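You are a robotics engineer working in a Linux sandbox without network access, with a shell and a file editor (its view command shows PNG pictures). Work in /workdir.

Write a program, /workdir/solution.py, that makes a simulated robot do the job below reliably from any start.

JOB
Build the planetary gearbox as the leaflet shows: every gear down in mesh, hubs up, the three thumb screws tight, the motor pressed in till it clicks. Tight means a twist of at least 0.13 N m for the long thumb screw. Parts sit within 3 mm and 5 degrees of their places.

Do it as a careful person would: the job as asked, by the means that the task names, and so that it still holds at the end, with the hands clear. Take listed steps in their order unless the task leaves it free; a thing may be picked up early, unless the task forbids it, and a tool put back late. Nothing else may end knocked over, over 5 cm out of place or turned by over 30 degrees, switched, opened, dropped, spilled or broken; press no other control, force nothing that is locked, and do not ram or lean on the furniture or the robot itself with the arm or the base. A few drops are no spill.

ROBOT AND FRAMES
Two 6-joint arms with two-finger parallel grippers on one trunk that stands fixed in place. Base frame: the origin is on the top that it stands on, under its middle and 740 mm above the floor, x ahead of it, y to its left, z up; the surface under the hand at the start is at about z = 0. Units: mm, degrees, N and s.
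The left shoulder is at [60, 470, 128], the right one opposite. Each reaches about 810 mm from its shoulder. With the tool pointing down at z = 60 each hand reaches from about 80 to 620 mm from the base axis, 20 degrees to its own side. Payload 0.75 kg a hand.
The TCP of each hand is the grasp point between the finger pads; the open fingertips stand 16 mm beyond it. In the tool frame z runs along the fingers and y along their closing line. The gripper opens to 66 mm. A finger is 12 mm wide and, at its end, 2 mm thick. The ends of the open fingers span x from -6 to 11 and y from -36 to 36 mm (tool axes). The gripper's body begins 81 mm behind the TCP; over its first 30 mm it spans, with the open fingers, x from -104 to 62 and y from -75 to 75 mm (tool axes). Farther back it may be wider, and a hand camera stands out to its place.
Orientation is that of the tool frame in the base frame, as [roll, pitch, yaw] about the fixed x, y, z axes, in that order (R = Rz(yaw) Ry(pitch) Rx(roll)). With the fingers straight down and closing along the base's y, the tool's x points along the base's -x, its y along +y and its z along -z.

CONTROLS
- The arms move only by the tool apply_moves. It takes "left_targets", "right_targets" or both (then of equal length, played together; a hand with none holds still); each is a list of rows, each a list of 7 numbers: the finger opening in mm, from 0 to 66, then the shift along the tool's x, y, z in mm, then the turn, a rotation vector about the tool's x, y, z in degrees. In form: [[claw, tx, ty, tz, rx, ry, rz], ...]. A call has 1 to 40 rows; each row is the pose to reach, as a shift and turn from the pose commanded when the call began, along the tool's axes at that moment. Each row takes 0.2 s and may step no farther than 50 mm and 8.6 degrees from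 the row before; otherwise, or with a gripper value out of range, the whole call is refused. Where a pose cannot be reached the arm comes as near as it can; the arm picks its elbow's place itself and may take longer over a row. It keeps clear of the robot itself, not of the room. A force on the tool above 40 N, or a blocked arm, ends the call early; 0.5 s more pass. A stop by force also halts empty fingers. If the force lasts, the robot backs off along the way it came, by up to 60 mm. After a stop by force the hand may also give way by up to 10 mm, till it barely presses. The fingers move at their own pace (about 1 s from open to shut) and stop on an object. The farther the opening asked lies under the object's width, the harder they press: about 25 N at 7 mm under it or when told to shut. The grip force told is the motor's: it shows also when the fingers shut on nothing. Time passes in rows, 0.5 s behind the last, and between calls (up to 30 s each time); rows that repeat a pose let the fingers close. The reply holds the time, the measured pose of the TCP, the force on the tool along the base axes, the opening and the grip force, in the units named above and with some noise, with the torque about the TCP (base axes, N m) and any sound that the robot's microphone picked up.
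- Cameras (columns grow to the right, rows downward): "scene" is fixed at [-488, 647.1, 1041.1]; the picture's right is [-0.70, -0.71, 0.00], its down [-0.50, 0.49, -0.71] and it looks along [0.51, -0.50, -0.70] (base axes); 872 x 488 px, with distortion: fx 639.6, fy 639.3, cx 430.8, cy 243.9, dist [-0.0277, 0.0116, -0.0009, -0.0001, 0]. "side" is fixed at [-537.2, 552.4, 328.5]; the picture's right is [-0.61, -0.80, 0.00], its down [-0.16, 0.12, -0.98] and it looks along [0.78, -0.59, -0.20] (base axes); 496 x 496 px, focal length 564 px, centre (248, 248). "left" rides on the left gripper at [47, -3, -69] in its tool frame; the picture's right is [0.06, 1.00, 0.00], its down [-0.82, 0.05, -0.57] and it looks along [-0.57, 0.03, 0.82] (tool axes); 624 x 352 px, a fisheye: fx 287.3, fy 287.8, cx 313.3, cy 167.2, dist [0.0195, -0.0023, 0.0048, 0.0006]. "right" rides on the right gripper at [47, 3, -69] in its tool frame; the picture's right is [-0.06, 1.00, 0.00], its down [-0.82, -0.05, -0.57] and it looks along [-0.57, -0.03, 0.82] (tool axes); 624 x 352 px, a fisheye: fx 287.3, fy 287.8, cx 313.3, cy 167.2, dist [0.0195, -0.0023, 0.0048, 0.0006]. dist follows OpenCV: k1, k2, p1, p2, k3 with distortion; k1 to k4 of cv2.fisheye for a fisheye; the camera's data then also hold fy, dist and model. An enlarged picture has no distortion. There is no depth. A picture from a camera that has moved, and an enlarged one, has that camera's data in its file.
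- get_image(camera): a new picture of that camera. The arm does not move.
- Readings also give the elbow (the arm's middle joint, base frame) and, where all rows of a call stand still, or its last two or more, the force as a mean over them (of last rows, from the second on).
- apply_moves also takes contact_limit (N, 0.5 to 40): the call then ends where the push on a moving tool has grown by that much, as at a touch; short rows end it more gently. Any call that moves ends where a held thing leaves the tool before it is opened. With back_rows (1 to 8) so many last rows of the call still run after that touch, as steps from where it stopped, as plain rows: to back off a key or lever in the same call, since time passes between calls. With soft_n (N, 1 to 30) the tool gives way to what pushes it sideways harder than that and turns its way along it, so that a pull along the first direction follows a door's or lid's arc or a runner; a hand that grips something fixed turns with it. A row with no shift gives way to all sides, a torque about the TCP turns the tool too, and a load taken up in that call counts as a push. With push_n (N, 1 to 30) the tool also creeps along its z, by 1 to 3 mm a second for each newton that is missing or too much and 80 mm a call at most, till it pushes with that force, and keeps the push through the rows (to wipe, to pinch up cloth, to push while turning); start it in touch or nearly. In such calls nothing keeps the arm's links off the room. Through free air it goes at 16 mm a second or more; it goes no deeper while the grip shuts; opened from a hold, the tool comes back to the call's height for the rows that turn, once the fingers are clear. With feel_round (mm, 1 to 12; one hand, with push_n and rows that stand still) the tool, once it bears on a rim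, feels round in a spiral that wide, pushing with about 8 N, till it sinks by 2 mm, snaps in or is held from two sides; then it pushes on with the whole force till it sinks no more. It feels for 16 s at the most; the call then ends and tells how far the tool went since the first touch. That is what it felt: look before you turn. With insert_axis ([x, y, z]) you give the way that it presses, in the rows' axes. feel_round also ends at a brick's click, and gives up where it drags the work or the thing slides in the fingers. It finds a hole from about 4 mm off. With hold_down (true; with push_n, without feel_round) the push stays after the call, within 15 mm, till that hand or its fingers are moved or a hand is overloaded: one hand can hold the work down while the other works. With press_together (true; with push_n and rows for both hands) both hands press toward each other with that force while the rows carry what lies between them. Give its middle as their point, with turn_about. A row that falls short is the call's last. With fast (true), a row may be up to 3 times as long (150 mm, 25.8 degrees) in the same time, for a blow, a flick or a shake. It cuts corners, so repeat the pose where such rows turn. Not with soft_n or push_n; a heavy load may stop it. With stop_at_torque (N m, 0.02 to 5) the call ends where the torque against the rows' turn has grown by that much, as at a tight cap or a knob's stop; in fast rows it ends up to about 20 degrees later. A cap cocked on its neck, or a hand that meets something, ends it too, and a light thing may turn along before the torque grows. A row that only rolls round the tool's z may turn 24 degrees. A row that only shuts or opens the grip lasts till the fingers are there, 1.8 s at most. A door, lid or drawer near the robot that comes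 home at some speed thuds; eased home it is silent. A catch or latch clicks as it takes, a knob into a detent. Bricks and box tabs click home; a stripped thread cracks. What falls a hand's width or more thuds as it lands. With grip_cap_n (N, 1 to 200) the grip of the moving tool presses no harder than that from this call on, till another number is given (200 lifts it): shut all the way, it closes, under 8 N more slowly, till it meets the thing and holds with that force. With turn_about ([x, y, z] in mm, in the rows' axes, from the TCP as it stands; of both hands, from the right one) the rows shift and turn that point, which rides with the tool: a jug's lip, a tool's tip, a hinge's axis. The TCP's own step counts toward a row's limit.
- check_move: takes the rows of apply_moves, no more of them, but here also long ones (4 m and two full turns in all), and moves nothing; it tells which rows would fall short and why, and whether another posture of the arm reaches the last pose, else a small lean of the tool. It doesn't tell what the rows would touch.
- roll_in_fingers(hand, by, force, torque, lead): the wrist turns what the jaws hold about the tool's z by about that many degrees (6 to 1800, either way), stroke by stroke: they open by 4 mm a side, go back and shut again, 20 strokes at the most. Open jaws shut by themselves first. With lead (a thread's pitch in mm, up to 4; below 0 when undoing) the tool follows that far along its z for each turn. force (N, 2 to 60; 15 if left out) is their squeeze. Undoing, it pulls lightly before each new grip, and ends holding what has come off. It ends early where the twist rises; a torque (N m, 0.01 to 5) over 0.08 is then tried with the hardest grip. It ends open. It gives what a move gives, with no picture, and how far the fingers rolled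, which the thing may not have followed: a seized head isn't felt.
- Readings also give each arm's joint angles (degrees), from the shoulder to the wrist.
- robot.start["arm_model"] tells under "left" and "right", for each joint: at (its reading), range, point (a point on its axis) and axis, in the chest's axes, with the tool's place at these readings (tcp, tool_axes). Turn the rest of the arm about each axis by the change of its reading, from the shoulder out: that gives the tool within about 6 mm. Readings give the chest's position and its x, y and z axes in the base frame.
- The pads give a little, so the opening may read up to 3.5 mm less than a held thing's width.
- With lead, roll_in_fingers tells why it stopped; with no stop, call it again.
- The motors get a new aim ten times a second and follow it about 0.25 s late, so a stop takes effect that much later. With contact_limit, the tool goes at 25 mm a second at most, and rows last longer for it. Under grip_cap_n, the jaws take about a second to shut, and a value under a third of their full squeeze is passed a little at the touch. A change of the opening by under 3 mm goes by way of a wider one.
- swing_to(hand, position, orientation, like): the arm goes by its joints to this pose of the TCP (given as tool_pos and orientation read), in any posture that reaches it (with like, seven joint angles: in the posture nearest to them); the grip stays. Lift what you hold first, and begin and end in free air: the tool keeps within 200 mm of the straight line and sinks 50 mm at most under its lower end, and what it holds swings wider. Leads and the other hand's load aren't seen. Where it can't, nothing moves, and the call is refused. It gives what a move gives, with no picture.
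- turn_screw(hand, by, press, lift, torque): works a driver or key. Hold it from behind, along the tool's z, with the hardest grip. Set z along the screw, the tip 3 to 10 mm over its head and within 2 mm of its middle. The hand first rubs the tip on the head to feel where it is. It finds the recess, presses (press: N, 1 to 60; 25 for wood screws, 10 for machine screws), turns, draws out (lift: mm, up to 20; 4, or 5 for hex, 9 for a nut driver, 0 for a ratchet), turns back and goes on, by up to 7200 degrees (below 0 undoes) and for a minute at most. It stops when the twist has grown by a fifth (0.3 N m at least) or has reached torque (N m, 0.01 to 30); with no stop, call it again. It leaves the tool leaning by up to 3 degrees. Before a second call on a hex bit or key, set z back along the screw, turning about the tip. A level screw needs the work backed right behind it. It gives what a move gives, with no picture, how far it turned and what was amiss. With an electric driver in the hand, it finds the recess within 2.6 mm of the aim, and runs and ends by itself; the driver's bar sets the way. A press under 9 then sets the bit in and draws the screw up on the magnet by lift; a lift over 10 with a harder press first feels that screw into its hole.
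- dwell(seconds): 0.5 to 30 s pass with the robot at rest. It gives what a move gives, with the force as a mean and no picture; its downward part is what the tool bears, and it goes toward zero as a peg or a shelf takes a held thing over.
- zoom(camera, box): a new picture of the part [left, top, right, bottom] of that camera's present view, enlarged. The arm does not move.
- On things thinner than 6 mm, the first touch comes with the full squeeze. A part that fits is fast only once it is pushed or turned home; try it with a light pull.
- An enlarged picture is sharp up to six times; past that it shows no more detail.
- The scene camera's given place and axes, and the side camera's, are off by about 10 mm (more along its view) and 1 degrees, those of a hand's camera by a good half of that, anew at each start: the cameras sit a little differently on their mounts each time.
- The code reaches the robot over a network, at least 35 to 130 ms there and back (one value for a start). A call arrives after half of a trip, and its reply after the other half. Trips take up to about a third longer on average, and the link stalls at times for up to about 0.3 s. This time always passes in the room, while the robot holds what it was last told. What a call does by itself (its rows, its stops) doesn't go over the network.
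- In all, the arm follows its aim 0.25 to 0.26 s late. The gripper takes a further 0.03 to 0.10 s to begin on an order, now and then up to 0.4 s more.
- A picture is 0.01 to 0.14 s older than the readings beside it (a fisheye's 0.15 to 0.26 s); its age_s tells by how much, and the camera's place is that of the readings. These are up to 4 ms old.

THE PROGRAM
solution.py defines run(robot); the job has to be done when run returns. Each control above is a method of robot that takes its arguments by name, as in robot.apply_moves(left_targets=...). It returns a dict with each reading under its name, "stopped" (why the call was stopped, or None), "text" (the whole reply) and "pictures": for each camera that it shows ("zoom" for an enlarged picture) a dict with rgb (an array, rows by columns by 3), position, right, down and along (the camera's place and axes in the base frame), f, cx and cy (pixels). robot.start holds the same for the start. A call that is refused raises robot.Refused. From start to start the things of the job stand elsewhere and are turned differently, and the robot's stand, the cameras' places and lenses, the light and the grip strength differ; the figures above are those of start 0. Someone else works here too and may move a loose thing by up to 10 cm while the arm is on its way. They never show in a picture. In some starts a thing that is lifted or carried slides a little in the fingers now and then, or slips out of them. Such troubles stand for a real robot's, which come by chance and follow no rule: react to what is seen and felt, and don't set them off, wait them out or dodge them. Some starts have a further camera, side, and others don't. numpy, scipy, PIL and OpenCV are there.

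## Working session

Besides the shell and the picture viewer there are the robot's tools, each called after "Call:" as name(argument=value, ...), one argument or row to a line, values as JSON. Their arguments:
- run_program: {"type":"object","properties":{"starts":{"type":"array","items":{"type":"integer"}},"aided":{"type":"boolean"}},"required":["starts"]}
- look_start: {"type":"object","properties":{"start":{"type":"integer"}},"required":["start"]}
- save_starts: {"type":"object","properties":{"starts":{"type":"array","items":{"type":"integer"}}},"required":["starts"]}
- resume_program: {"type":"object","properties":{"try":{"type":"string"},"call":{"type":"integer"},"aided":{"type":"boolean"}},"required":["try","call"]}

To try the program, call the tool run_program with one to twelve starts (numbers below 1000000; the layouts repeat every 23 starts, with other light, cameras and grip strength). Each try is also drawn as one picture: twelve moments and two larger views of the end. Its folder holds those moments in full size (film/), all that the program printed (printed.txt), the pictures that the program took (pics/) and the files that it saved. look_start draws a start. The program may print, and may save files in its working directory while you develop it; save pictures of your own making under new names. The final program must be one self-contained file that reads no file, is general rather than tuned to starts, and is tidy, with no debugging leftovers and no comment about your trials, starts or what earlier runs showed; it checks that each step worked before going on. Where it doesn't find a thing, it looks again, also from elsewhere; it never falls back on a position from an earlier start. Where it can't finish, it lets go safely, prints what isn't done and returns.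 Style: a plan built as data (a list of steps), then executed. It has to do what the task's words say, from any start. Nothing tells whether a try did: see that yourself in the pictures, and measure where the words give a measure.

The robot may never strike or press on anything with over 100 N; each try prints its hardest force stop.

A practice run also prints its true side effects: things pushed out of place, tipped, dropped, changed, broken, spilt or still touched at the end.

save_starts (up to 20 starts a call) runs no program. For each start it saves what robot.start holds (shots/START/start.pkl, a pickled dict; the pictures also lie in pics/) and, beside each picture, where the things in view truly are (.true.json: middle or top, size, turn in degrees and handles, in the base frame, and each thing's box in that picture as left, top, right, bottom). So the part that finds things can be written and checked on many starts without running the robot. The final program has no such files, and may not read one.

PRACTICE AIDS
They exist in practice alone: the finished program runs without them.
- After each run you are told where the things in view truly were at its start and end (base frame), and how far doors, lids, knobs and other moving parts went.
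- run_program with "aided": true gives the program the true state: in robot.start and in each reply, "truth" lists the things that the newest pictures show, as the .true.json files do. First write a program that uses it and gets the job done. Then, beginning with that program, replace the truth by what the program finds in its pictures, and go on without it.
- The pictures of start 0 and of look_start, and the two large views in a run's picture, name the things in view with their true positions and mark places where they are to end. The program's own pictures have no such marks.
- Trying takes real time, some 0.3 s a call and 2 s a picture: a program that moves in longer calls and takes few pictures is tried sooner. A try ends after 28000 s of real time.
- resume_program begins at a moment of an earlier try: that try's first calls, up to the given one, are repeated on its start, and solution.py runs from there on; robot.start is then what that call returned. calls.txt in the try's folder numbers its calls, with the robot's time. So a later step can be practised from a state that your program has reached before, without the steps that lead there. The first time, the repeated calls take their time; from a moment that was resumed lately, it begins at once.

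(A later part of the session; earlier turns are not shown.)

View /workdir/view/m1.png

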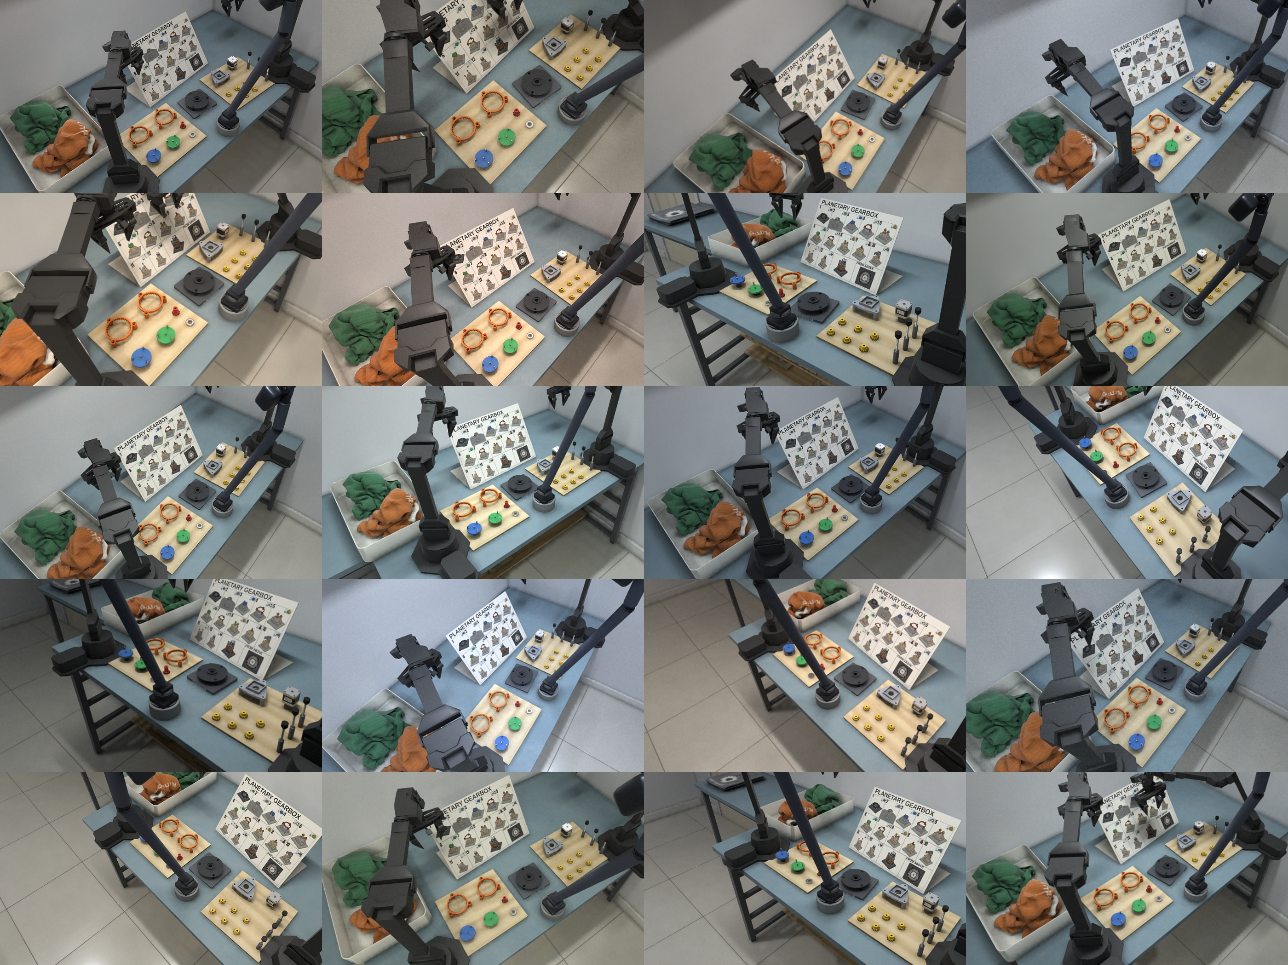

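```bash
cd /workdir; wc -l src/*.py; cat src/00_head.py src/10_shape.py src/20_models.py
```

```text
   90 src/00_head.py
   94 src/10_shape.py
  221 src/20_models.py
  246 src/30_view.py
  147 src/40_belief.py
  248 src/50_arm.py
  236 src/60_cell.py
  321 src/70_build.py
   37 src/80_plan.py
 1640 total
"""Builds the planetary gearbox of the leaflet with two arms and their hand cameras.

Every part is known as a wire model. Fitting these models to enlarged hand-camera pictures tells
where the parts lie, how a part sits in the fingers and how the arm's readings differ from the truth.
"""
import contextlib
import functools
import itertools
import math
from dataclasses import dataclass

import cv2
import numpy as np
from scipy.linalg import block_diag
from scipy.spatial import ConvexHull
from scipy.spatial.transform import Rotation

inv = np.linalg.inv
norm = np.linalg.norm


# ---------------------------------------------------------------- rigid motions (mm, radians)

def turn(vector):
    return cv2.Rodrigues(np.asarray(vector, float))[0]


def turn_vector(R):
    return Rotation.from_matrix(R).as_rotvec()


def pose(R=None, p=(0, 0, 0)):
    T = np.eye(4)
    if R is not None:
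        T[:3, :3] = R
    T[:3, 3] = p
    return T


def flat(x=0.0, y=0.0, z=0.0, yaw=0.0):
    """An upright pose; the yaw is in degrees."""
    return pose(turn([0, 0, math.radians(yaw)]), (x, y, z))


def yaw_of(T):
    return math.degrees(math.atan2(T[1, 0] - T[0, 1], T[0, 0] + T[1, 1]))


def upright(T):
    return flat(*T[:3, 3], yaw_of(T))


def tilt_of(T):
    return math.degrees(math.acos(min(1.0, max(-1.0, T[2, 2]))))


def wrap(angle, period=360.0):
    return (angle + period / 2) % period - period / 2


def twist(v):
    """The small motion with the shift v[:3] and the rotation vector v[3:]."""
    return pose(turn(v[3:]), v[:3])


def untwist(T):
    return np.r_[T[:3, 3], turn_vector(T[:3, :3])]


def carry(T, points):
    return np.asarray(points, float) @ T[:3, :3].T + T[:3, 3]


def polar(radius, degrees):
    return radius * math.cos(math.radians(degrees)), radius * math.sin(math.radians(degrees))


def spread(shift, tilt, yaw):
    """A covariance for a small motion, from deviations in mm and degrees."""
    return np.diag(np.r_[np.broadcast_to(shift, 3), np.radians(np.broadcast_to(tilt, 2)), math.radians(yaw)] ** 2)


def adjoint(T):
    """Maps a small motion given in a frame into the frame in which that frame has the pose T."""
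    R, (x, y, z) = T[:3, :3], T[:3, 3]
    A = np.zeros((6, 6))
    A[:3, :3] = A[3:, 3:] = R
    A[:3, 3:] = np.array([[0, -z, y], [z, 0, -x], [-y, x, 0]]) @ R
    return A


# ---------------------------------------------------------------- wire models

class Shape:
    """The edges of a part as points with tangents, and the simple solids that hide what lies behind them."""

    def __init__(self, spacing, period=0.0, colour=None):
        self.spacing, self.period, self.colour = spacing, period, colour
        self.points, self.tangents, self.paint = np.zeros((0, 3)), np.zeros((0, 3)), np.zeros((0, 3))
        self.posts, self.tubes, self.blocks, self.folds = [], [], [], np.zeros((0, 4, 3))

    def add(self, points, tangents):
        self.points, self.tangents = np.vstack([self.points, points]), np.vstack([self.tangents, tangents])

    def circle(self, r, z, at=(0, 0), arc=(0, 360)):
        span = math.radians(arc[1] - arc[0])
        n = max(round(r * span / self.spacing), math.ceil(2.5 * span))
        a = math.radians(arc[0]) + span * (np.arange(n) + 0.5) / n
        self.add(np.c_[at[0] + r * np.cos(a), at[1] + r * np.sin(a), np.full(n, z)],
                  np.c_[-np.sin(a), np.cos(a), np.zeros(n)])

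    def line(self, a, b):
        a, b = np.array(a, float), np.array(b, float)
        n = max(1, round(norm(b - a) / self.spacing))
        self.add(a + np.outer((np.arange(n) + 0.5) / n, b - a), np.tile((b - a) / norm(b - a), (n, 1)))

    def outline(self, corners, z):
        for a, b in zip(corners, [*corners[1:], corners[0]]):
            self.line([*a, z], [*b, z])

    def tube(self, r, z0, z1, bore=0.0, at=(0, 0), sides=True):
        self.tubes.append((*at, bore, r, z0, z1))
        if sides:
            self.posts.append((*at, r, z0 + 0.6, z1 - 0.6))

    def block(self, corners):
        planes = ConvexHull(corners).equations
        self.blocks.append(planes[np.unique(planes.round(4), axis=0, return_index=True)[1]])

    def solid(self, corners, keep):
        """A block whose edges show only where they form its outline; keep says which points of them count."""
        self.block(corners)
        hull = ConvexHull(corners)
        for face, neighbours, plane in zip(hull.simplices, hull.neighbors, hull.equations[:, :3]):
            for k, other in enumerate(hull.equations[neighbours, :3]):
                if plane @ other < 0.9999 and tuple(plane) < tuple(other):
                    edge = Shape(self.spacing)
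                    edge.line(*hull.points[np.delete(face, k)])
                    folds = [[[p, t, plane, other]] for p, t in zip(edge.points, edge.tangents) if keep(p)]
                    self.folds = np.vstack([self.folds, *folds])

    def prism(self, corners, z0, z1):
        self.block([[*c, z] for c in corners for z in (z0, z1)])

    def painted(self, r, z, at=(0, 0), n=12):
        """Marks a ring of spots that show the part's colour."""
        self.paint = np.vstack([self.paint, [[*np.add(at, polar(r, 360 * (i + 0.5) / n)), z] for i in range(n)]])

    def edges(self, eye):
        """All edge points and their tangents, with the flanks of the round posts as seen from the eye."""
        facing = np.einsum("nk,nfk->nf", eye - self.folds[:, 0], self.folds[:, 2:]) > 0
        outline = self.folds[facing[:, 0] != facing[:, 1]]
        points, tangents = [self.points, outline[:, 0]], [self.tangents, outline[:, 1]]
        for x, y, r, z0, z1 in self.posts:
            away = math.hypot(eye[0] - x, eye[1] - y)
            n = max(1, round((z1 - z0) / self.spacing / 1.5))
            for side in (-1, 1):
                a = math.atan2(eye[1] - y, eye[0] - x) + side * math.acos(min(1.0, r / away))
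                points.append(np.c_[np.full(n, x + r * math.cos(a)), np.full(n, y + r * math.sin(a)),
                                    z0 + (z1 - z0) * (np.arange(n) + 0.5) / n])
                tangents.append(np.tile([0, 0, 1.0], (n, 1)))
        return np.vstack(points), np.vstack(tangents)

    def hides(self, points, eye, margin):
        """Which points the solids, grown by the margin, hide from the eye."""
        ray = eye - points
        ray[np.abs(ray) < 1e-9] = 1e-9
        hidden = np.zeros(len(points), bool)
        if self.tubes:
            x, y, bore, r, z0, z1 = np.array(self.tubes).T[:, :, None]
            ta, tb = (z0 - margin - points[:, 2]) / ray[:, 2], (z1 + margin - points[:, 2]) / ray[:, 2]
            t0, t1 = np.maximum(np.minimum(ta, tb), 0), np.minimum(np.maximum(ta, tb), 1)
            px, py, dx, dy = points[:, 0] - x, points[:, 1] - y, ray[:, 0], ray[:, 1]
            nearest = np.clip(-(px * dx + py * dy) / (dx * dx + dy * dy), t0, t1)
            least, first, last = (np.hypot(px + t * dx, py + t * dy) for t in (nearest, t0, t1))
            in_wall = (bore == 0) | (np.maximum(first, last) > bore - margin)
            hidden |= ((t0 < t1) & (least < r + margin) & in_wall).any(0)
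        for planes in self.blocks:
            gap, rate = points @ planes[:, :3].T + planes[:, 3] - margin, ray @ planes[:, :3].T
            t = -gap / np.where(np.abs(rate) < 1e-9, 1e-9, rate)
            enter = np.where(rate < -1e-9, t, 0).max(1).clip(0)
            hidden |= enter < np.where(rate >= -1e-9, t, 1).min(1).clip(None, 1)
        return hidden


# ---------------------------------------------------------------- the parts (origin at the foot, z up)

THIRDS = (0, 120, 240)
LEGS = [polar(48, a) for a in THIRDS]
PINS = [polar(24, a + 60) for a in THIRDS]
DOWN = pose(np.diag([-1.0, 1.0, -1.0]))
TIP, WRIST = np.array([2.5, 0.0, 16.0]), np.array([0.0, 0.0, -200.0])


def hue_band(middle, half, least_saturation):
    return lambda hue, saturation, value: ((np.abs(wrap(hue - middle)) < half) & (saturation > least_saturation)
                                           & (value > 0.05))


COLOURS = {"blue": hue_band(218, 22, 0.45), "green": hue_band(130, 35, 0.33), "orange": hue_band(24, 11, 0.55),
           "yellow": hue_band(51, 14, 0.5), "red": hue_band(2, 13, 0.5)}


def turned(degrees, points):
    return [tuple(carry(flat(yaw=degrees), [x, y, 0])[:2]) for x, y in points]


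def square(half, cut=0.0):
    corner = [(half, half - cut), (half - cut, half)] if cut else [(half, half)]
    return [p for a in range(0, 360, 90) for p in turned(a, corner)]


def stand_shape():
    s = Shape(2.0, 360)
    for side in (-1, 1):
        s.line([side * 64.9, -65, 12.55], [side * 64.9, 65, 12.55])
        s.line([-60, side * 69.85, 12.55], [60, side * 69.85, 12.55])
    s.circle(56.75, 34.75)
    s.tube(56.75, 31, 34.75, bore=7.9, sides=False)
    s.spacing = 1.2
    for r, z in ((18.73, 40), (18.73, 34.75), (14.15, 39.7), (14.15, 36.65), (7.93, 36.65)):
        s.circle(r, z)
    s.tube(18.73, 34.75, 39.2, bore=14.15, sides=False)
    s.spacing = 0.8
    for at in LEGS:
        s.circle(5.3, 34.75, at)
    return s


def bearing_shape():
    s = Shape(1.0)
    for r, z in ((14, 7.54), (13.46, 8), (11.92, 8), (8.01, 8), (6.47, 8), (5.93, 7.54), (14, 0.5)):
        s.circle(r, z)
    s.tube(14, 0, 7.54, bore=5.93)
    return s


def carrier_shape(top, colour):
    s = Shape(1.2, 120, colour)
    s.circle(28.89, top)
    s.circle(28.89, top - 5.4)
    s.tube(28.89, top - 5.4, top, sides=False)
    s.painted(15, top)
    s.spacing = 0.6
    for at, height in [(at, 15.4) for at in PINS] + [((0, 0), 8.4)]:
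        s.circle(2.1, top + height, at)
        s.circle(3.0, top + height - 1.38, at)
        s.tube(3.0, top, top + height - 1.38, at=at)
    return s


def ring_shape():
    s = Shape(1.3, 120, "orange")
    s.tube(42.49, 19.6, 28, bore=36, sides=False)
    s.painted(40.4, 28, n=24)
    for a, at in zip(THIRDS, LEGS):
        s.circle(42.49, 28, arc=(a + 8, a + 112))
        s.circle(42.49, 19.6, arc=(a + 8, a + 112))
        s.circle(7.93, 28, at, arc=(a - 135, a + 135))
        s.circle(6.01, 28, at)
        s.circle(5.18, 27.33, at)
        s.circle(7.93, 3.2, at)
        s.tube(7.93, 3.2, 27, at=at)
    for a in range(5, 360, 10):
        s.circle(38.25, 28, arc=(a - 2, a + 2))
    return s


def gear_shape(height, mouth, bore, colour):
    s = Shape(0.6, 30, colour)
    for r, z in ((7.5, height - 0.5), (7.5, 8.53), (mouth, height), (bore, height + 0.9 * (bore - mouth) - 0.2)):
        s.circle(r, z)
    s.tube(7.5, 8.53, height - 0.5, bore=bore)
    s.tube(9.6, 0.5, 8.53, sides=False)
    s.painted(5.8, height)
    s.painted(8.6, 8.6)
    tooth = [[r, side * w, z] for r, w in ((9, 1.56), (11.83, 1.38), (13.6, 0.44)) for side in (-1, 1) for z in (1.85, 6.83)]
    for a in range(0, 360, 30):
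        ridge = carry(flat(yaw=a), [[9.7, -0.8, 8.53], [13.2, 0, 8.53], [9.7, 0.8, 8.53]])
        for start, end in zip(ridge, [*ridge[1:], carry(flat(yaw=30), ridge[0])]):
            s.line(start, end)
        s.circle(9.6, 0.5, arc=(a + 9, a + 21))
        s.solid(np.vstack([carry(flat(yaw=a), tooth), ridge]), lambda p: norm(p[:2]) > 10 and p[2] < 7.9)
    return s


def lid_shape():
    s = Shape(1.5, 360)
    edge = [p for a in THIRDS for p in turned(a, [(53, -6.83), (56.15, -2.95), (56.15, 2.95), (53, 6.83), polar(37.1, 60)])]
    s.outline(edge, 34.57)
    s.outline(edge, 27.22)
    s.prism(edge, 27.22, 34.57)
    for half, z in ((24.36, 45), (22.5, 45), (21.3, 43.77), (24.36, 34.57), (21.3, 34.57)):
        s.outline(square(half), z)
    for a in range(0, 360, 90):
        s.prism(turned(a, [(x, y) for x in (21.3, 24.36) for y in (-24.36, 24.36)]), 34.57, 43.77)
    s.spacing = 1.0
    s.circle(11.39, 34.57)
    for at in LEGS:
        s.circle(3.28, 34.57, at)
        s.circle(8, 3, at)
        s.tube(8, 3, 27.22, at=at)
    return s


def screw_shape():
    s = Shape(0.6, 360 / 28)
    a = np.arange(112) * math.pi / 56
    r, rate = 8.76 + 0.27 * np.cos(28 * a), -0.27 * 28 * np.sin(28 * a)
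    tangents = np.c_[rate * np.cos(a) - r * np.sin(a), rate * np.sin(a) + r * np.cos(a), 0 * a]
    for z in (107, 95):
        s.add(np.c_[r * np.cos(a), r * np.sin(a), 0 * a + z], tangents / norm(tangents, axis=1, keepdims=True))
    s.tube(8.5, 95, 107, sides=False)
    s.tube(3.0, 0.6, 90)
    s.spacing = 0.2
    s.circle(3.0, 0.6)
    s.spacing = 1.2
    return s


def motor_shape():
    s = Shape(1.2, 90)
    for z in (39.6, 31.75, 8.1, 0):
        s.outline(square(21, 4.4), z)
    s.prism(square(21, 4.4), 0, 39.6)
    s.spacing = 0.7
    s.circle(4.38, 39.6)
    for at in square(15.5):
        s.circle(2.7, 39.6, at)
    return s


@functools.lru_cache(maxsize=64)
def finger_shape(opening):
    """The two fingers, in the tool's frame."""
    s = Shape(1.2)
    for side in (-1, 1):
        def spot(x, y, z, slope=(0, 0), back=0):
            return [x + slope[0] * back, side * (opening / 2 + y + slope[1] * back), z - back]
        near, outer, far, notch = (8.33, 0.05, 16.2), (8.33, 1.77, 16.2), (-1.49, -0.08, 15.9), (2.02, 1.88, -1.34)
        s.line(spot(*near), spot(*far))
        for corner, slope, back in ((outer, (0.198, 0.444), 35), (far, (-0.364, 0.102), 45),
                                    (notch, (0.184, 0.108), 12), (notch, (-0.36, 0.1), 20)):
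            s.line(spot(*corner), spot(*corner, slope, back))
        rails = ((near, (0.198, 0.102)), (outer, (0.198, 0.444)), (far, (-0.364, 0.102)), ((-1.49, 1.7, 15.9), (-0.364, 0.444)))
        s.block([spot(*corner, slope, back) for corner, slope in rails for back in (0, 75)])
    return s


@functools.lru_cache
def holder_shape(radius, top):
    s = Shape(1.0)
    s.tube(radius, top - 45, top)
    return s


def top_view(circles=(), corners=(), colour=None, paint=0.0):
    """The outline by which a part is first spotted from above."""
    s = Shape(2.0, 90 if corners else 0, colour)
    for r in circles:
        s.circle(r, 0)
    if corners:
        s.outline(corners, 0)
    if colour:
        s.painted(paint, 0)
    return s


@dataclass(eq=False)
class Kind:
    """What is known of a kind of part."""
    name: str
    count: int
    shape: Shape
    outline: Shape
    level: float        # of the outline, over the foot
    radius: float
    height: float
    width: float = 0.0  # between the fingers
    grip: tuple = ()    # where the fingertips go: away from the axis, over the foot
    grip_step: int = 15     # degrees between the possible grips
    grip_start: int = 0
    below: float = 0.0  # how far it reaches under its origin
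    rests: float = 8.0  # the usual height of its origin over the table
    holder: tuple = ()  # the radius and the top of the tube that it stands in
    lean: float = 0.0   # of the hand that carries it


STAND = Kind("stand", 1, stand_shape(), top_view((56.75, 18.7)), 34.75, 95, 40, rests=0)
BEARING = Kind("bearing", 1, bearing_shape(), top_view((13.8, 12, 8, 6.2)), 8, 14, 8, 28, (0, 4.4))
BLUE = Kind("blue carrier", 1, carrier_shape(32.6, "blue"), top_view((28.9,), colour="blue", paint=15), 32.6, 29, 48,
            57.8, (0, 27), holder=(12, 26))
GREEN = Kind("green carrier", 1, carrier_shape(24.6, "green"), top_view((28.9,), colour="green", paint=15), 24.6, 29, 40,
             57.8, (0, 19.6))
RING = Kind("ring gear", 2, ring_shape(), top_view((42.5,), colour="orange", paint=40), 28, 56, 28, 8.5, (38.3, 20.5), 120, 60)
PLANET = Kind("planet gear", 6, gear_shape(17.5, 3.6, 3.2, "yellow"), top_view((7.45, 3.15), colour="yellow", paint=5.5),
              17.5, 13.6, 17.5, 15, (0, 10.8))
SUN = Kind("sun gear", 1, gear_shape(30.3, 4.18, 2.71, "red"), top_view((7.45, 4), colour="red", paint=5.5),
           30.3, 13.6, 30.3, 15, (0, 20))
LID = Kind("lid", 1, lid_shape(), top_view((11.4,), square(23.5)), 45, 56, 45, 48.7, (0, 36.5), 90)
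SCREW = Kind("thumb screw", 3, screw_shape(), top_view((8.8,)), 107, 9, 107, 17.8, (0, 93.5), rests=9, holder=(7.3, 45),
             lean=-25)
MOTOR = Kind("motor", 1, motor_shape(), top_view((4.4,), square(21, 4.4)), 39.6, 27, 39.6, 42, (0, 27), 90,
             below=24, rests=35, holder=(15, 0))
LOOSE = (BLUE, GREEN, RING, PLANET, SUN, LID, MOTOR, SCREW, BEARING)
```

```bash
cd /workdir; cat src/30_view.py src/40_belief.py
```

```text
# ---------------------------------------------------------------- fitting models to a picture

@dataclass
class Fit:
    """A part's pose in the camera's frame, with what the picture tells about a small motion of the part."""
    T: np.ndarray
    information: np.ndarray
    score: float
    count: int

    def beats(self, least):
        return self.count >= 30 and self.score > least


class View:
    """One undistorted picture, with its edge and colour maps."""

    def __init__(self, picture):
        self.f, self.centre = picture["f"], np.array([picture["cx"], picture["cy"]])
        self.rgb = picture["rgb"].astype(np.float32)
        self.size = np.array(self.rgb.shape[1::-1])
        self.tensor = self._edge_tensor(self.rgb)
        self._coarse, self._colours = {}, {}

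    @staticmethod
    def _edge_tensor(rgb, blur=0.9):
        """Gradients of brightness and colour, scaled so that a faint but clear edge has a strength near one."""
        smooth = cv2.GaussianBlur(rgb, (0, 0), blur)
        level = cv2.GaussianBlur(rgb.mean(2), (0, 0), 8) + 25
        mix = np.float32([[0.33, 0.34, 0.33], [0.5, -0.5, 0], [0.25, 0.25, -0.5]])
        channels = smooth @ mix.T
        gx, gy = (cv2.Scharr(channels, -1, *d, scale=1 / 32) / level[..., None] for d in ((1, 0), (0, 1)))
        tensor = np.dstack([(gx * gx).sum(2), (gx * gy).sum(2), (gy * gy).sum(2)])
        grain = math.sqrt(np.median(tensor[::3, ::3, 0] + tensor[::3, ::3, 2]))
        return tensor / max(2.5 * grain, 0.012) ** 2

    @staticmethod
    def _across(tensor, nx, ny):
        """The strength of an edge across the direction (nx, ny), and the share of the gradient in it."""
        along = tensor[..., 0] * nx * nx + 2 * tensor[..., 1] * nx * ny + tensor[..., 2] * ny * ny
        along = np.maximum(along, 0)
        return np.sqrt(along), along / (tensor[..., 0] + tensor[..., 2] + 1e-9)

    def coarse(self, step):
        """For eight directions, how much of an edge lies near each pixel of the picture shrunk by the step."""
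        if step not in self._coarse:
            small = cv2.resize(self.rgb, None, fx=1 / step, fy=1 / step, interpolation=cv2.INTER_AREA)
            tensor, maps = self._edge_tensor(small, 0.5), []
            for a in np.arange(8) * math.pi / 8:
                strength, share = self._across(tensor, math.cos(a), math.sin(a))
                maps.append(cv2.GaussianBlur(strength / (strength + 2.5) * share ** 4, (0, 0), 0.8))
            self._coarse[step] = np.array(maps, np.float32)
        return self._coarse[step]

    def colour(self, name):
        """Where the picture shows that colour, from 0 to 1."""
        if name not in self._colours:
            hue, saturation, value = cv2.split(cv2.cvtColor(cv2.GaussianBlur(self.rgb, (0, 0), 1) / 255, cv2.COLOR_RGB2HSV))
            self._colours[name] = COLOURS[name](hue, saturation, value).astype(np.float32)
        return self._colours[name]

    def project(self, points):
        return points[..., :2] / np.maximum(points[..., 2:], 1.0) * self.f + self.centre

    def inside(self, pixels, border=3):
        return ((pixels > border) & (pixels < self.size - 1 - border)).all(-1)

    def ray(self, pixel):
        return np.r_[(np.asarray(pixel) - self.centre) / self.f, 1.0]

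    def unhidden(self, shape, T, points, others, margin=0.5):
        """Which of the shape's points neither it nor the other things (shape, pose) hide."""
        clear = ~shape.hides(points, inv(T)[:3, 3], -0.12)
        for other, place, *grown in others:
            back = inv(place)
            clear[clear] = ~other.hides(carry(back @ T, points[clear]), back[:3, 3], grown[0] if grown else margin)
        return clear

    def normals(self, T, points, tangents):
        """Pixels and unit normals of edge points, and how long a unit of their tangents appears."""
        inner = carry(T, points)
        pixels = self.project(inner)
        along = (self.project(inner + 0.1 * tangents @ T[:3, :3].T) - pixels) * inner[:, 2:] / (0.1 * self.f)
        length = norm(along, axis=1) + 1e-9
        return pixels, np.c_[-along[:, 1], along[:, 0]] / length[:, None], length

    def samples(self, shape, T, others, border=3):
        """The edge points of the shape that show in the picture: their indices, the points and the tangents."""
        points, tangents = shape.edges(inv(T)[:3, 3])
        pixels, _, length = self.normals(T, points, tangents)
        keep = np.flatnonzero(self.inside(pixels, border) & (length > 0.2) & (carry(T, points)[:, 2] > 20))
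        keep = keep[self.unhidden(shape, T, points[keep], others)]
        return keep, points[keep], tangents[keep]

    def candidates(self, pixels, normals, reach):
        """The edges along each normal: their offsets in pixels and their weights."""
        steps = np.arange(-reach - 1, reach + 1.1, 0.7)
        spots = pixels[:, None] + steps[:, None] * normals[:, None]
        side = np.c_[normals[:, 1], -normals[:, 0]][:, None]
        tensor = sum(cv2.remap(self.tensor, (spots + k * side).astype(np.float32), None, cv2.INTER_LINEAR)
                     for k in (-1.2, 0, 1.2)) / 3
        strength, share = self._across(tensor, normals[:, :1], normals[:, 1:])
        before, here, after = strength[:, :-2], strength[:, 1:-1], strength[:, 2:]
        weight = ((here > before) & (here >= after)) * here ** 2 / (here ** 2 + 1.5) * share[:, 1:-1] ** 4
        weight *= 0.75 + 0.25 * here / (here + 6)
        offset = steps[1:-1] + 0.35 * (before - after) / np.minimum(before - 2 * here + after, -1e-9)
        best = np.argsort(-weight, axis=1)[:, :max(3, int(reach) // 2 + 1)]
        return np.take_along_axis(offset, best, 1).clip(-99, 99), np.take_along_axis(weight, best, 1)

    def slopes(self, T, points, normals):
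        """How far each point moves along its normal (pixels) for a small motion of the part in its own frame."""
        inner = carry(T, points)
        depth = inner[:, 2:]
        push = np.c_[normals, -(normals * inner[:, :2]).sum(1, keepdims=True) / depth] * self.f / depth @ T[:3, :3]
        return np.c_[push, np.cross(points, push)]

    def fit(self, shape, T, covariance, others=(), start=None, reaches=(9, 4, 3)):
        """Draws the model onto the edges. T and the covariance (of a motion in the part's frame) are the prior."""
        prior, stiffness = T, inv(covariance)
        T = T if start is None else start
        information, score, points = np.zeros((6, 6)), 0.0, ()
        for reach in reaches:
            _, points, tangents = self.samples(shape, T, others)
            if len(points) < 12:
                return Fit(T, np.zeros((6, 6)), 0.0, len(points))
            pixels, normals, _ = self.normals(T, points, tangents)
            offset, weight = self.candidates(pixels, normals, reach)
            J = self.slopes(T, points, normals)
            base = untwist(inv(prior) @ T)
            worth = min(1.0, 150 / len(points))
            moves = self._starts(J, covariance, reach) if reach > 4 else np.zeros((1, 6))
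            for width in np.geomspace(max(reach / 4, 1.0), 0.8, 7):
                miss = offset - (moves @ J.T)[..., None]
                near = weight * np.exp(-0.5 * (miss / width) ** 2)
                total = near.sum(2)
                trust = worth / (total + 0.15) / (1.2 * width) ** 2
                H = np.einsum("kn,ni,nj->kij", trust * total, J, J, optimize=True)
                pull = (trust * (near * miss).sum(2)) @ J - (base + moves) @ stiffness
                moves = moves + np.linalg.solve(H + stiffness, pull[..., None])[..., 0]
            scores = (weight * np.exp(-0.5 * (offset - (moves @ J.T)[..., None]) ** 2)).max(2).mean(1)
            cost = 0.5 * ((base + moves) @ stiffness * (base + moves)).sum(1)
            best = np.argmax(scores - 0.004 * cost)
            T, information, score = T @ twist(moves[best]), H[best], scores[best]
        return Fit(T, information, float(score), len(points))

    @staticmethod
    def _starts(J, covariance, reach, count=20):
        """First guesses, spread over the motions that the prior allows and that stay within the reach."""
        allowed = inv(inv(covariance) + J.T @ J / len(J) / (0.3 * reach) ** 2)
        draws = np.random.default_rng(0).standard_normal((count, 6)) @ np.linalg.cholesky((allowed + allowed.T) / 2).T
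        return np.vstack([np.zeros(6), draws, -draws])

    def slide(self, shape, guesses, reach, others=(), step=2, keep=3):
        """Slides each guessed pose over the picture by up to the reach (pixels); gives the best matches."""
        r = max(1, int(reach / step))
        maps = np.pad(self.coarse(step), ((0, 0), (2 * r + 2, 2 * r + 2), (2 * r + 2, 2 * r + 2)))
        found = []
        for T in guesses:
            _, points, tangents = self.samples(shape, T, others, border=-reach)
            if len(points) < 12:
                continue
            thin = max(1, len(points) // 220)
            pixels, normals, _ = self.normals(T, points[::thin], tangents[::thin])
            bins = np.rint(np.arctan2(normals[:, 1], normals[:, 0]) * 8 / math.pi).astype(int) % 8
            cells = np.rint((pixels + 0.5) / step - 0.5).astype(int) + r + 2
            cells = cells.clip(0, np.array(maps.shape[:0:-1]) - 2 * r - 1)
            total = sum(maps[b, y:y + 2 * r + 1, x:x + 2 * r + 1] for b, (x, y) in zip(bins, cells)) / len(bins)
            middle = carry(T, points.mean(0))
            for _ in range(2):
                y, x = np.unravel_index(total.argmax(), total.shape)
                shift = np.r_[(np.array([x, y]) - r) * step * middle[2] / self.f, 0]
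                found.append((float(total[y, x]), pose(p=shift) @ T))
                total[max(0, y - 3):y + 4, max(0, x - 3):x + 4] = 0
        return [T for _, T in sorted(found, key=lambda item: -item[0])[:keep]]

    def locate(self, shape, T, covariance, others=()):
        """Fits the model where the prior allows it to be, after a coarse search if that is a wide region."""
        middle = shape.points.mean(0)
        size = norm(shape.points - middle, axis=1).mean()
        seen = carry(T, middle)
        if seen[2] < 30:
            return Fit(T, np.zeros((6, 6)), 0.0, 0)
        pixels = size * self.f / seen[2]
        move = adjoint(pose(T[:3, :3]) @ pose(p=-middle))[:3]
        shifts, ray = move @ covariance @ move.T, seen / norm(seen)
        across = np.eye(3) - np.outer(ray, ray)
        reach = 3 * math.sqrt(np.linalg.eigvalsh(across @ shifts @ across)[-1]) * self.f / seen[2]
        depth = min(0.2, 2.5 * math.sqrt(ray @ shifts @ ray) / norm(seen))
        spin = min(2.5 * math.sqrt(covariance[5, 5]), math.radians(shape.period) / 2)
        if max(reach, pixels * depth, pixels * spin) < 10:
            return self.fit(shape, T, covariance, others)
        step = int(np.clip(round(pixels / 45), 1, 4))
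        grain = 3.0 * step / pixels
        spins = np.linspace(-spin, spin, 2 * round(spin / min(grain, math.radians(shape.period or 360) / 5)) + 1)
        scales = np.linspace(-depth, depth, 2 * round(depth / grain) + 1)
        guesses = [pose(p=seen * (scale - scales.mean())) @ T @ pose(turn([0, 0, a - spins.mean()]))
                   for a in spins for scale in scales]
        starts = self.slide(shape, guesses, min(max(reach, 3 * step), 220), others, step, keep=5)
        fits = [self.fit(shape, T, covariance, others, G, reaches=(12, 7, 4, 3)) for G in starts]
        return max(fits, key=lambda fit: fit.score, default=Fit(T, np.zeros((6, 6)), 0.0, 0))

    def painted_share(self, shape, T, others):
        """The share of the shape's visible spots that show its colour."""
        if not shape.colour:
            return 1.0
        pixels = self.project(carry(T, shape.paint))
        x, y = pixels[self.inside(pixels) & self.unhidden(shape, T, shape.paint, others)].round().astype(int).T
        return float(self.colour(shape.colour)[y, x].mean()) if len(x) > 2 else 1.0

    def spot(self, camera, outline, level, most, taken=()):
        """Where an outline may lie at that height, off the things (shape, pose) that are taken: a list of
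        (score, x, y, yaw), from a map of one pixel a millimetre."""
        free = np.ones(self.rgb.shape[:2], np.float32)
        for shape, T in taken:
            corners = cv2.convexHull(self.project(carry(T, shape.points)).clip(-9999, 9999).astype(np.int32))
            cv2.fillConvexPoly(free, corners, 0)
            cv2.polylines(free, [corners], True, 0, 5)
        side, pad = 520, 62
        middle = camera[:3, 3] + camera[:3, 2] * (level - camera[2, 3]) / camera[2, 2]
        corner = middle[:2] - side / 2
        lens = np.array([[self.f, 0, self.centre[0]], [0, self.f, self.centre[1]], [0, 0, 1]])
        H = lens @ inv(camera)[:3] @ np.array([[1, 0, corner[0]], [0, 1, corner[1]], [0, 0, level], [0, 0, 1]])
        rgb = cv2.warpPerspective(cv2.GaussianBlur(self.rgb, (0, 0), 0.7), H, (side, side),
                                  flags=cv2.INTER_LINEAR | cv2.WARP_INVERSE_MAP, borderMode=cv2.BORDER_REFLECT)
        shown = cv2.warpPerspective(free, H, (side, side), flags=cv2.WARP_INVERSE_MAP)
        plan = View({"rgb": rgb, "f": 1, "cx": 0, "cy": 0})
        widen = np.ones((3, 3) if norm(outline.points, axis=1).max() > 20 else (1, 1))
        maps = np.pad([cv2.dilate(m, widen) * shown for m in plan.coarse(1)], ((0, 0), (pad, pad), (pad, pad)))

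        def mean_at(layers, points):
            return sum(m[y:y + side, x:x + side] for m, (x, y) in zip(layers, np.rint(points[:, :2]).astype(int) + pad)) / len(points)

        yaws, scores = np.arange(0, max(outline.period, 1), 6), []
        for yaw in yaws:
            tangents = carry(flat(yaw=yaw), outline.tangents)
            bins = np.rint(np.arctan2(tangents[:, 0], -tangents[:, 1]) * 8 / math.pi).astype(int) % 8
            scores.append(mean_at((maps[b] for b in bins), carry(flat(yaw=yaw), outline.points)))
        best, found = np.max(scores, axis=0), []
        if outline.colour:
            best *= mean_at(itertools.repeat(np.pad(plan.colour(outline.colour) * shown, pad)), outline.paint)
        for _ in range(most):
            y, x = np.unravel_index(best.argmax(), best.shape)
            found.append((float(best[y, x]), *(corner + (x, y)), float(yaws[np.argmax([s[y, x] for s in scores])])))
            cv2.circle(best, (int(x), int(y)), 16, 0, -1)
        return found

# ---------------------------------------------------------------- what is believed of the world

class Belief:
    """A Kalman filter over a tree of frames: the arms with their errors, the cameras and the parts."""

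    def __init__(self):
        self.nodes, self.P = [], np.zeros((0, 0))

    def enter(self, node, covariance):
        node.slots = slice(len(self.P), len(self.P) + len(covariance))
        self.nodes.append(node)
        self.P = block_diag(self.P, covariance)

    def between(self, frame, node):
        """The node's pose in the frame (None: the base), and how its small motions follow from the state's."""
        if frame is None:
            return node.place(), node.slopes()
        T = inv(frame.place()) @ node.place()
        return T, node.slopes() - adjoint(inv(T)) @ frame.slopes()

    def doubt(self, frame, node):
        A = self.between(frame, node)[1]
        return A @ self.P @ A.T

    def learn(self, frame, node, fit, noise):
        """Takes in a fit that was made with this belief, widened by the noise, as its prior."""
        moved = np.zeros(len(self.P))
        for _ in range(3):
            T, A = self.between(frame, node)
            total = self.P @ A.T @ np.linalg.solve(A @ self.P @ A.T + noise, untwist(inv(T) @ fit.T) + A @ moved)
            for other in self.nodes:
                other.shift((total - moved)[other.slots])
            moved = total
        link = self.P @ A.T
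        self.P = self.P - link @ np.linalg.solve(np.eye(6) + fit.information @ (A @ link + noise), fit.information) @ link.T
        self.P = (self.P + self.P.T) / 2

    def assume(self, frame, node, T, covariance):
        """Takes in that the node lies at that pose in the frame."""
        now, prior, information = self.between(frame, node)[0], self.doubt(frame, node), inv(covariance)
        best = now @ twist(prior @ np.linalg.solve(prior + covariance, untwist(inv(now) @ T)))
        self.learn(frame, node, Fit(best, information, 1.0, 0), 1e-12 * np.eye(6))


class Node:
    """A frame that is fixed to its parent, with an uncertain pose."""

    def __init__(self, belief, parent, local, covariance):
        self.belief, self.parent, self.local = belief, parent, local
        belief.enter(self, covariance)

    def place(self):
        return self.parent.place() @ self.local if self.parent else self.local

    def slopes(self):
        A = adjoint(inv(self.local)) @ self.parent.slopes() if self.parent else np.zeros((6, len(self.belief.P)))
        A[:, self.slots] += np.eye(6)
        return A

    def shift(self, change):
        self.local = self.local @ twist(change)

    def loosen(self, covariance, about=(0, 0, 0)):
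        """It may have moved."""
        A = adjoint(pose(p=about))
        self.belief.P[self.slots, self.slots] += A @ covariance @ A.T

    def fade(self, keep, covariance):
        """Forgets all but that share of what was learnt about its departure from the parent."""
        self.local = twist(keep * untwist(self.local))
        self.belief.P[self.slots] *= keep
        self.belief.P[:, self.slots] *= keep
        self.loosen((1 - keep ** 2) * covariance)

    def hang_on(self, parent):
        """From now on it moves with that frame."""
        change = np.eye(len(self.belief.P))
        self.local, change[self.slots] = self.belief.between(parent, self)
        self.parent, self.belief.P = parent, change @ self.belief.P @ change.T


class Part(Node):
    def __init__(self, belief, kind, parent, local, covariance):
        super().__init__(belief, parent, local, covariance)
        self.kind = kind


class Chain:
    """An arm's six joints: its model, its readings, and how far the joints truly stand off these."""

    USED = [0, 1, 3, 4, 5, 6]

    def __init__(self, belief, start, side):
        model, chest = start["arm_model"][side], np.array(start["chest position"])
        axes = np.array(model["axis"])[self.USED]
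        self.axes, self.points = axes / norm(axes, axis=1, keepdims=True), np.array(model["point"])[self.USED] + chest
        self.zero, self.limits = np.radians(model["at"])[self.USED], np.radians(model["range"])[self.USED]
        self.home = pose(Rotation.from_matrix(np.transpose(model["tool_axes"])).as_matrix(), model["tcp"] + chest)
        self.q, self.errors = self.zero, np.zeros(8)
        self.belief, self.parent = belief, Node(belief, None, np.eye(4), spread(0.5, 0.15, 0.01))
        belief.enter(self, np.diag(np.radians([1.5, 0.5, 0.5, 3, 2.5, 3, 0.4, 0.6]) ** 2))

    def forward(self, q):
        """The tool's pose, and its motion in the base frame for a turn of each joint."""
        T, axes, points = np.eye(4), [], []
        for axis, point, angle in zip(self.axes, self.points, q - self.zero):
            axes.append(T[:3, :3] @ axis)
            points.append(carry(T, point))
            R = turn(axis * angle)
            T = T @ pose(R, point - R @ point)
        T = T @ self.home
        return T, np.vstack([np.cross(axes, T[:3, 3] - points).T, np.transpose(axes)])

    def inverse(self, goal, q):
        for _ in range(40):
            T, J = self.forward(q)
            change = np.linalg.lstsq(J, np.r_[goal[:3, 3] - T[:3, 3], turn_vector(goal[:3, :3] @ T[:3, :3].T)], rcond=None)[0]
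            q = q + change / max(1.0, np.abs(change).max() / 0.3)
            if np.abs(change).max() < 1e-5:
                break
        return q

    def levers(self, q):
        """How far the hand's weight acts from each joint, in half metres."""
        return -self.forward(q)[1][2] / 500

    def offsets(self, q):
        """The matrix that turns the errors (a fixed offset a joint, and the sag of two) into angles."""
        return np.c_[np.eye(6), np.diag(self.levers(q))[:, 1:3]]

    def place(self):
        return self.parent.place() @ self.forward(self.q + self.offsets(self.q) @ self.errors)[0]

    def slopes(self):
        T, J = self.forward(self.q + self.offsets(self.q) @ self.errors)
        A = adjoint(inv(T)) @ self.parent.slopes()
        A[:, self.slots] += adjoint(pose(T[:3, :3].T)) @ J @ self.offsets(self.q)
        return A

    def shift(self, change):
        self.errors = self.errors + change

    def readings_for(self, goal, near):
        """The joint readings at which the tool truly has that pose."""
        q = self.inverse(inv(self.parent.place()) @ goal, near)
        return q - self.offsets(q) @ self.errors
```

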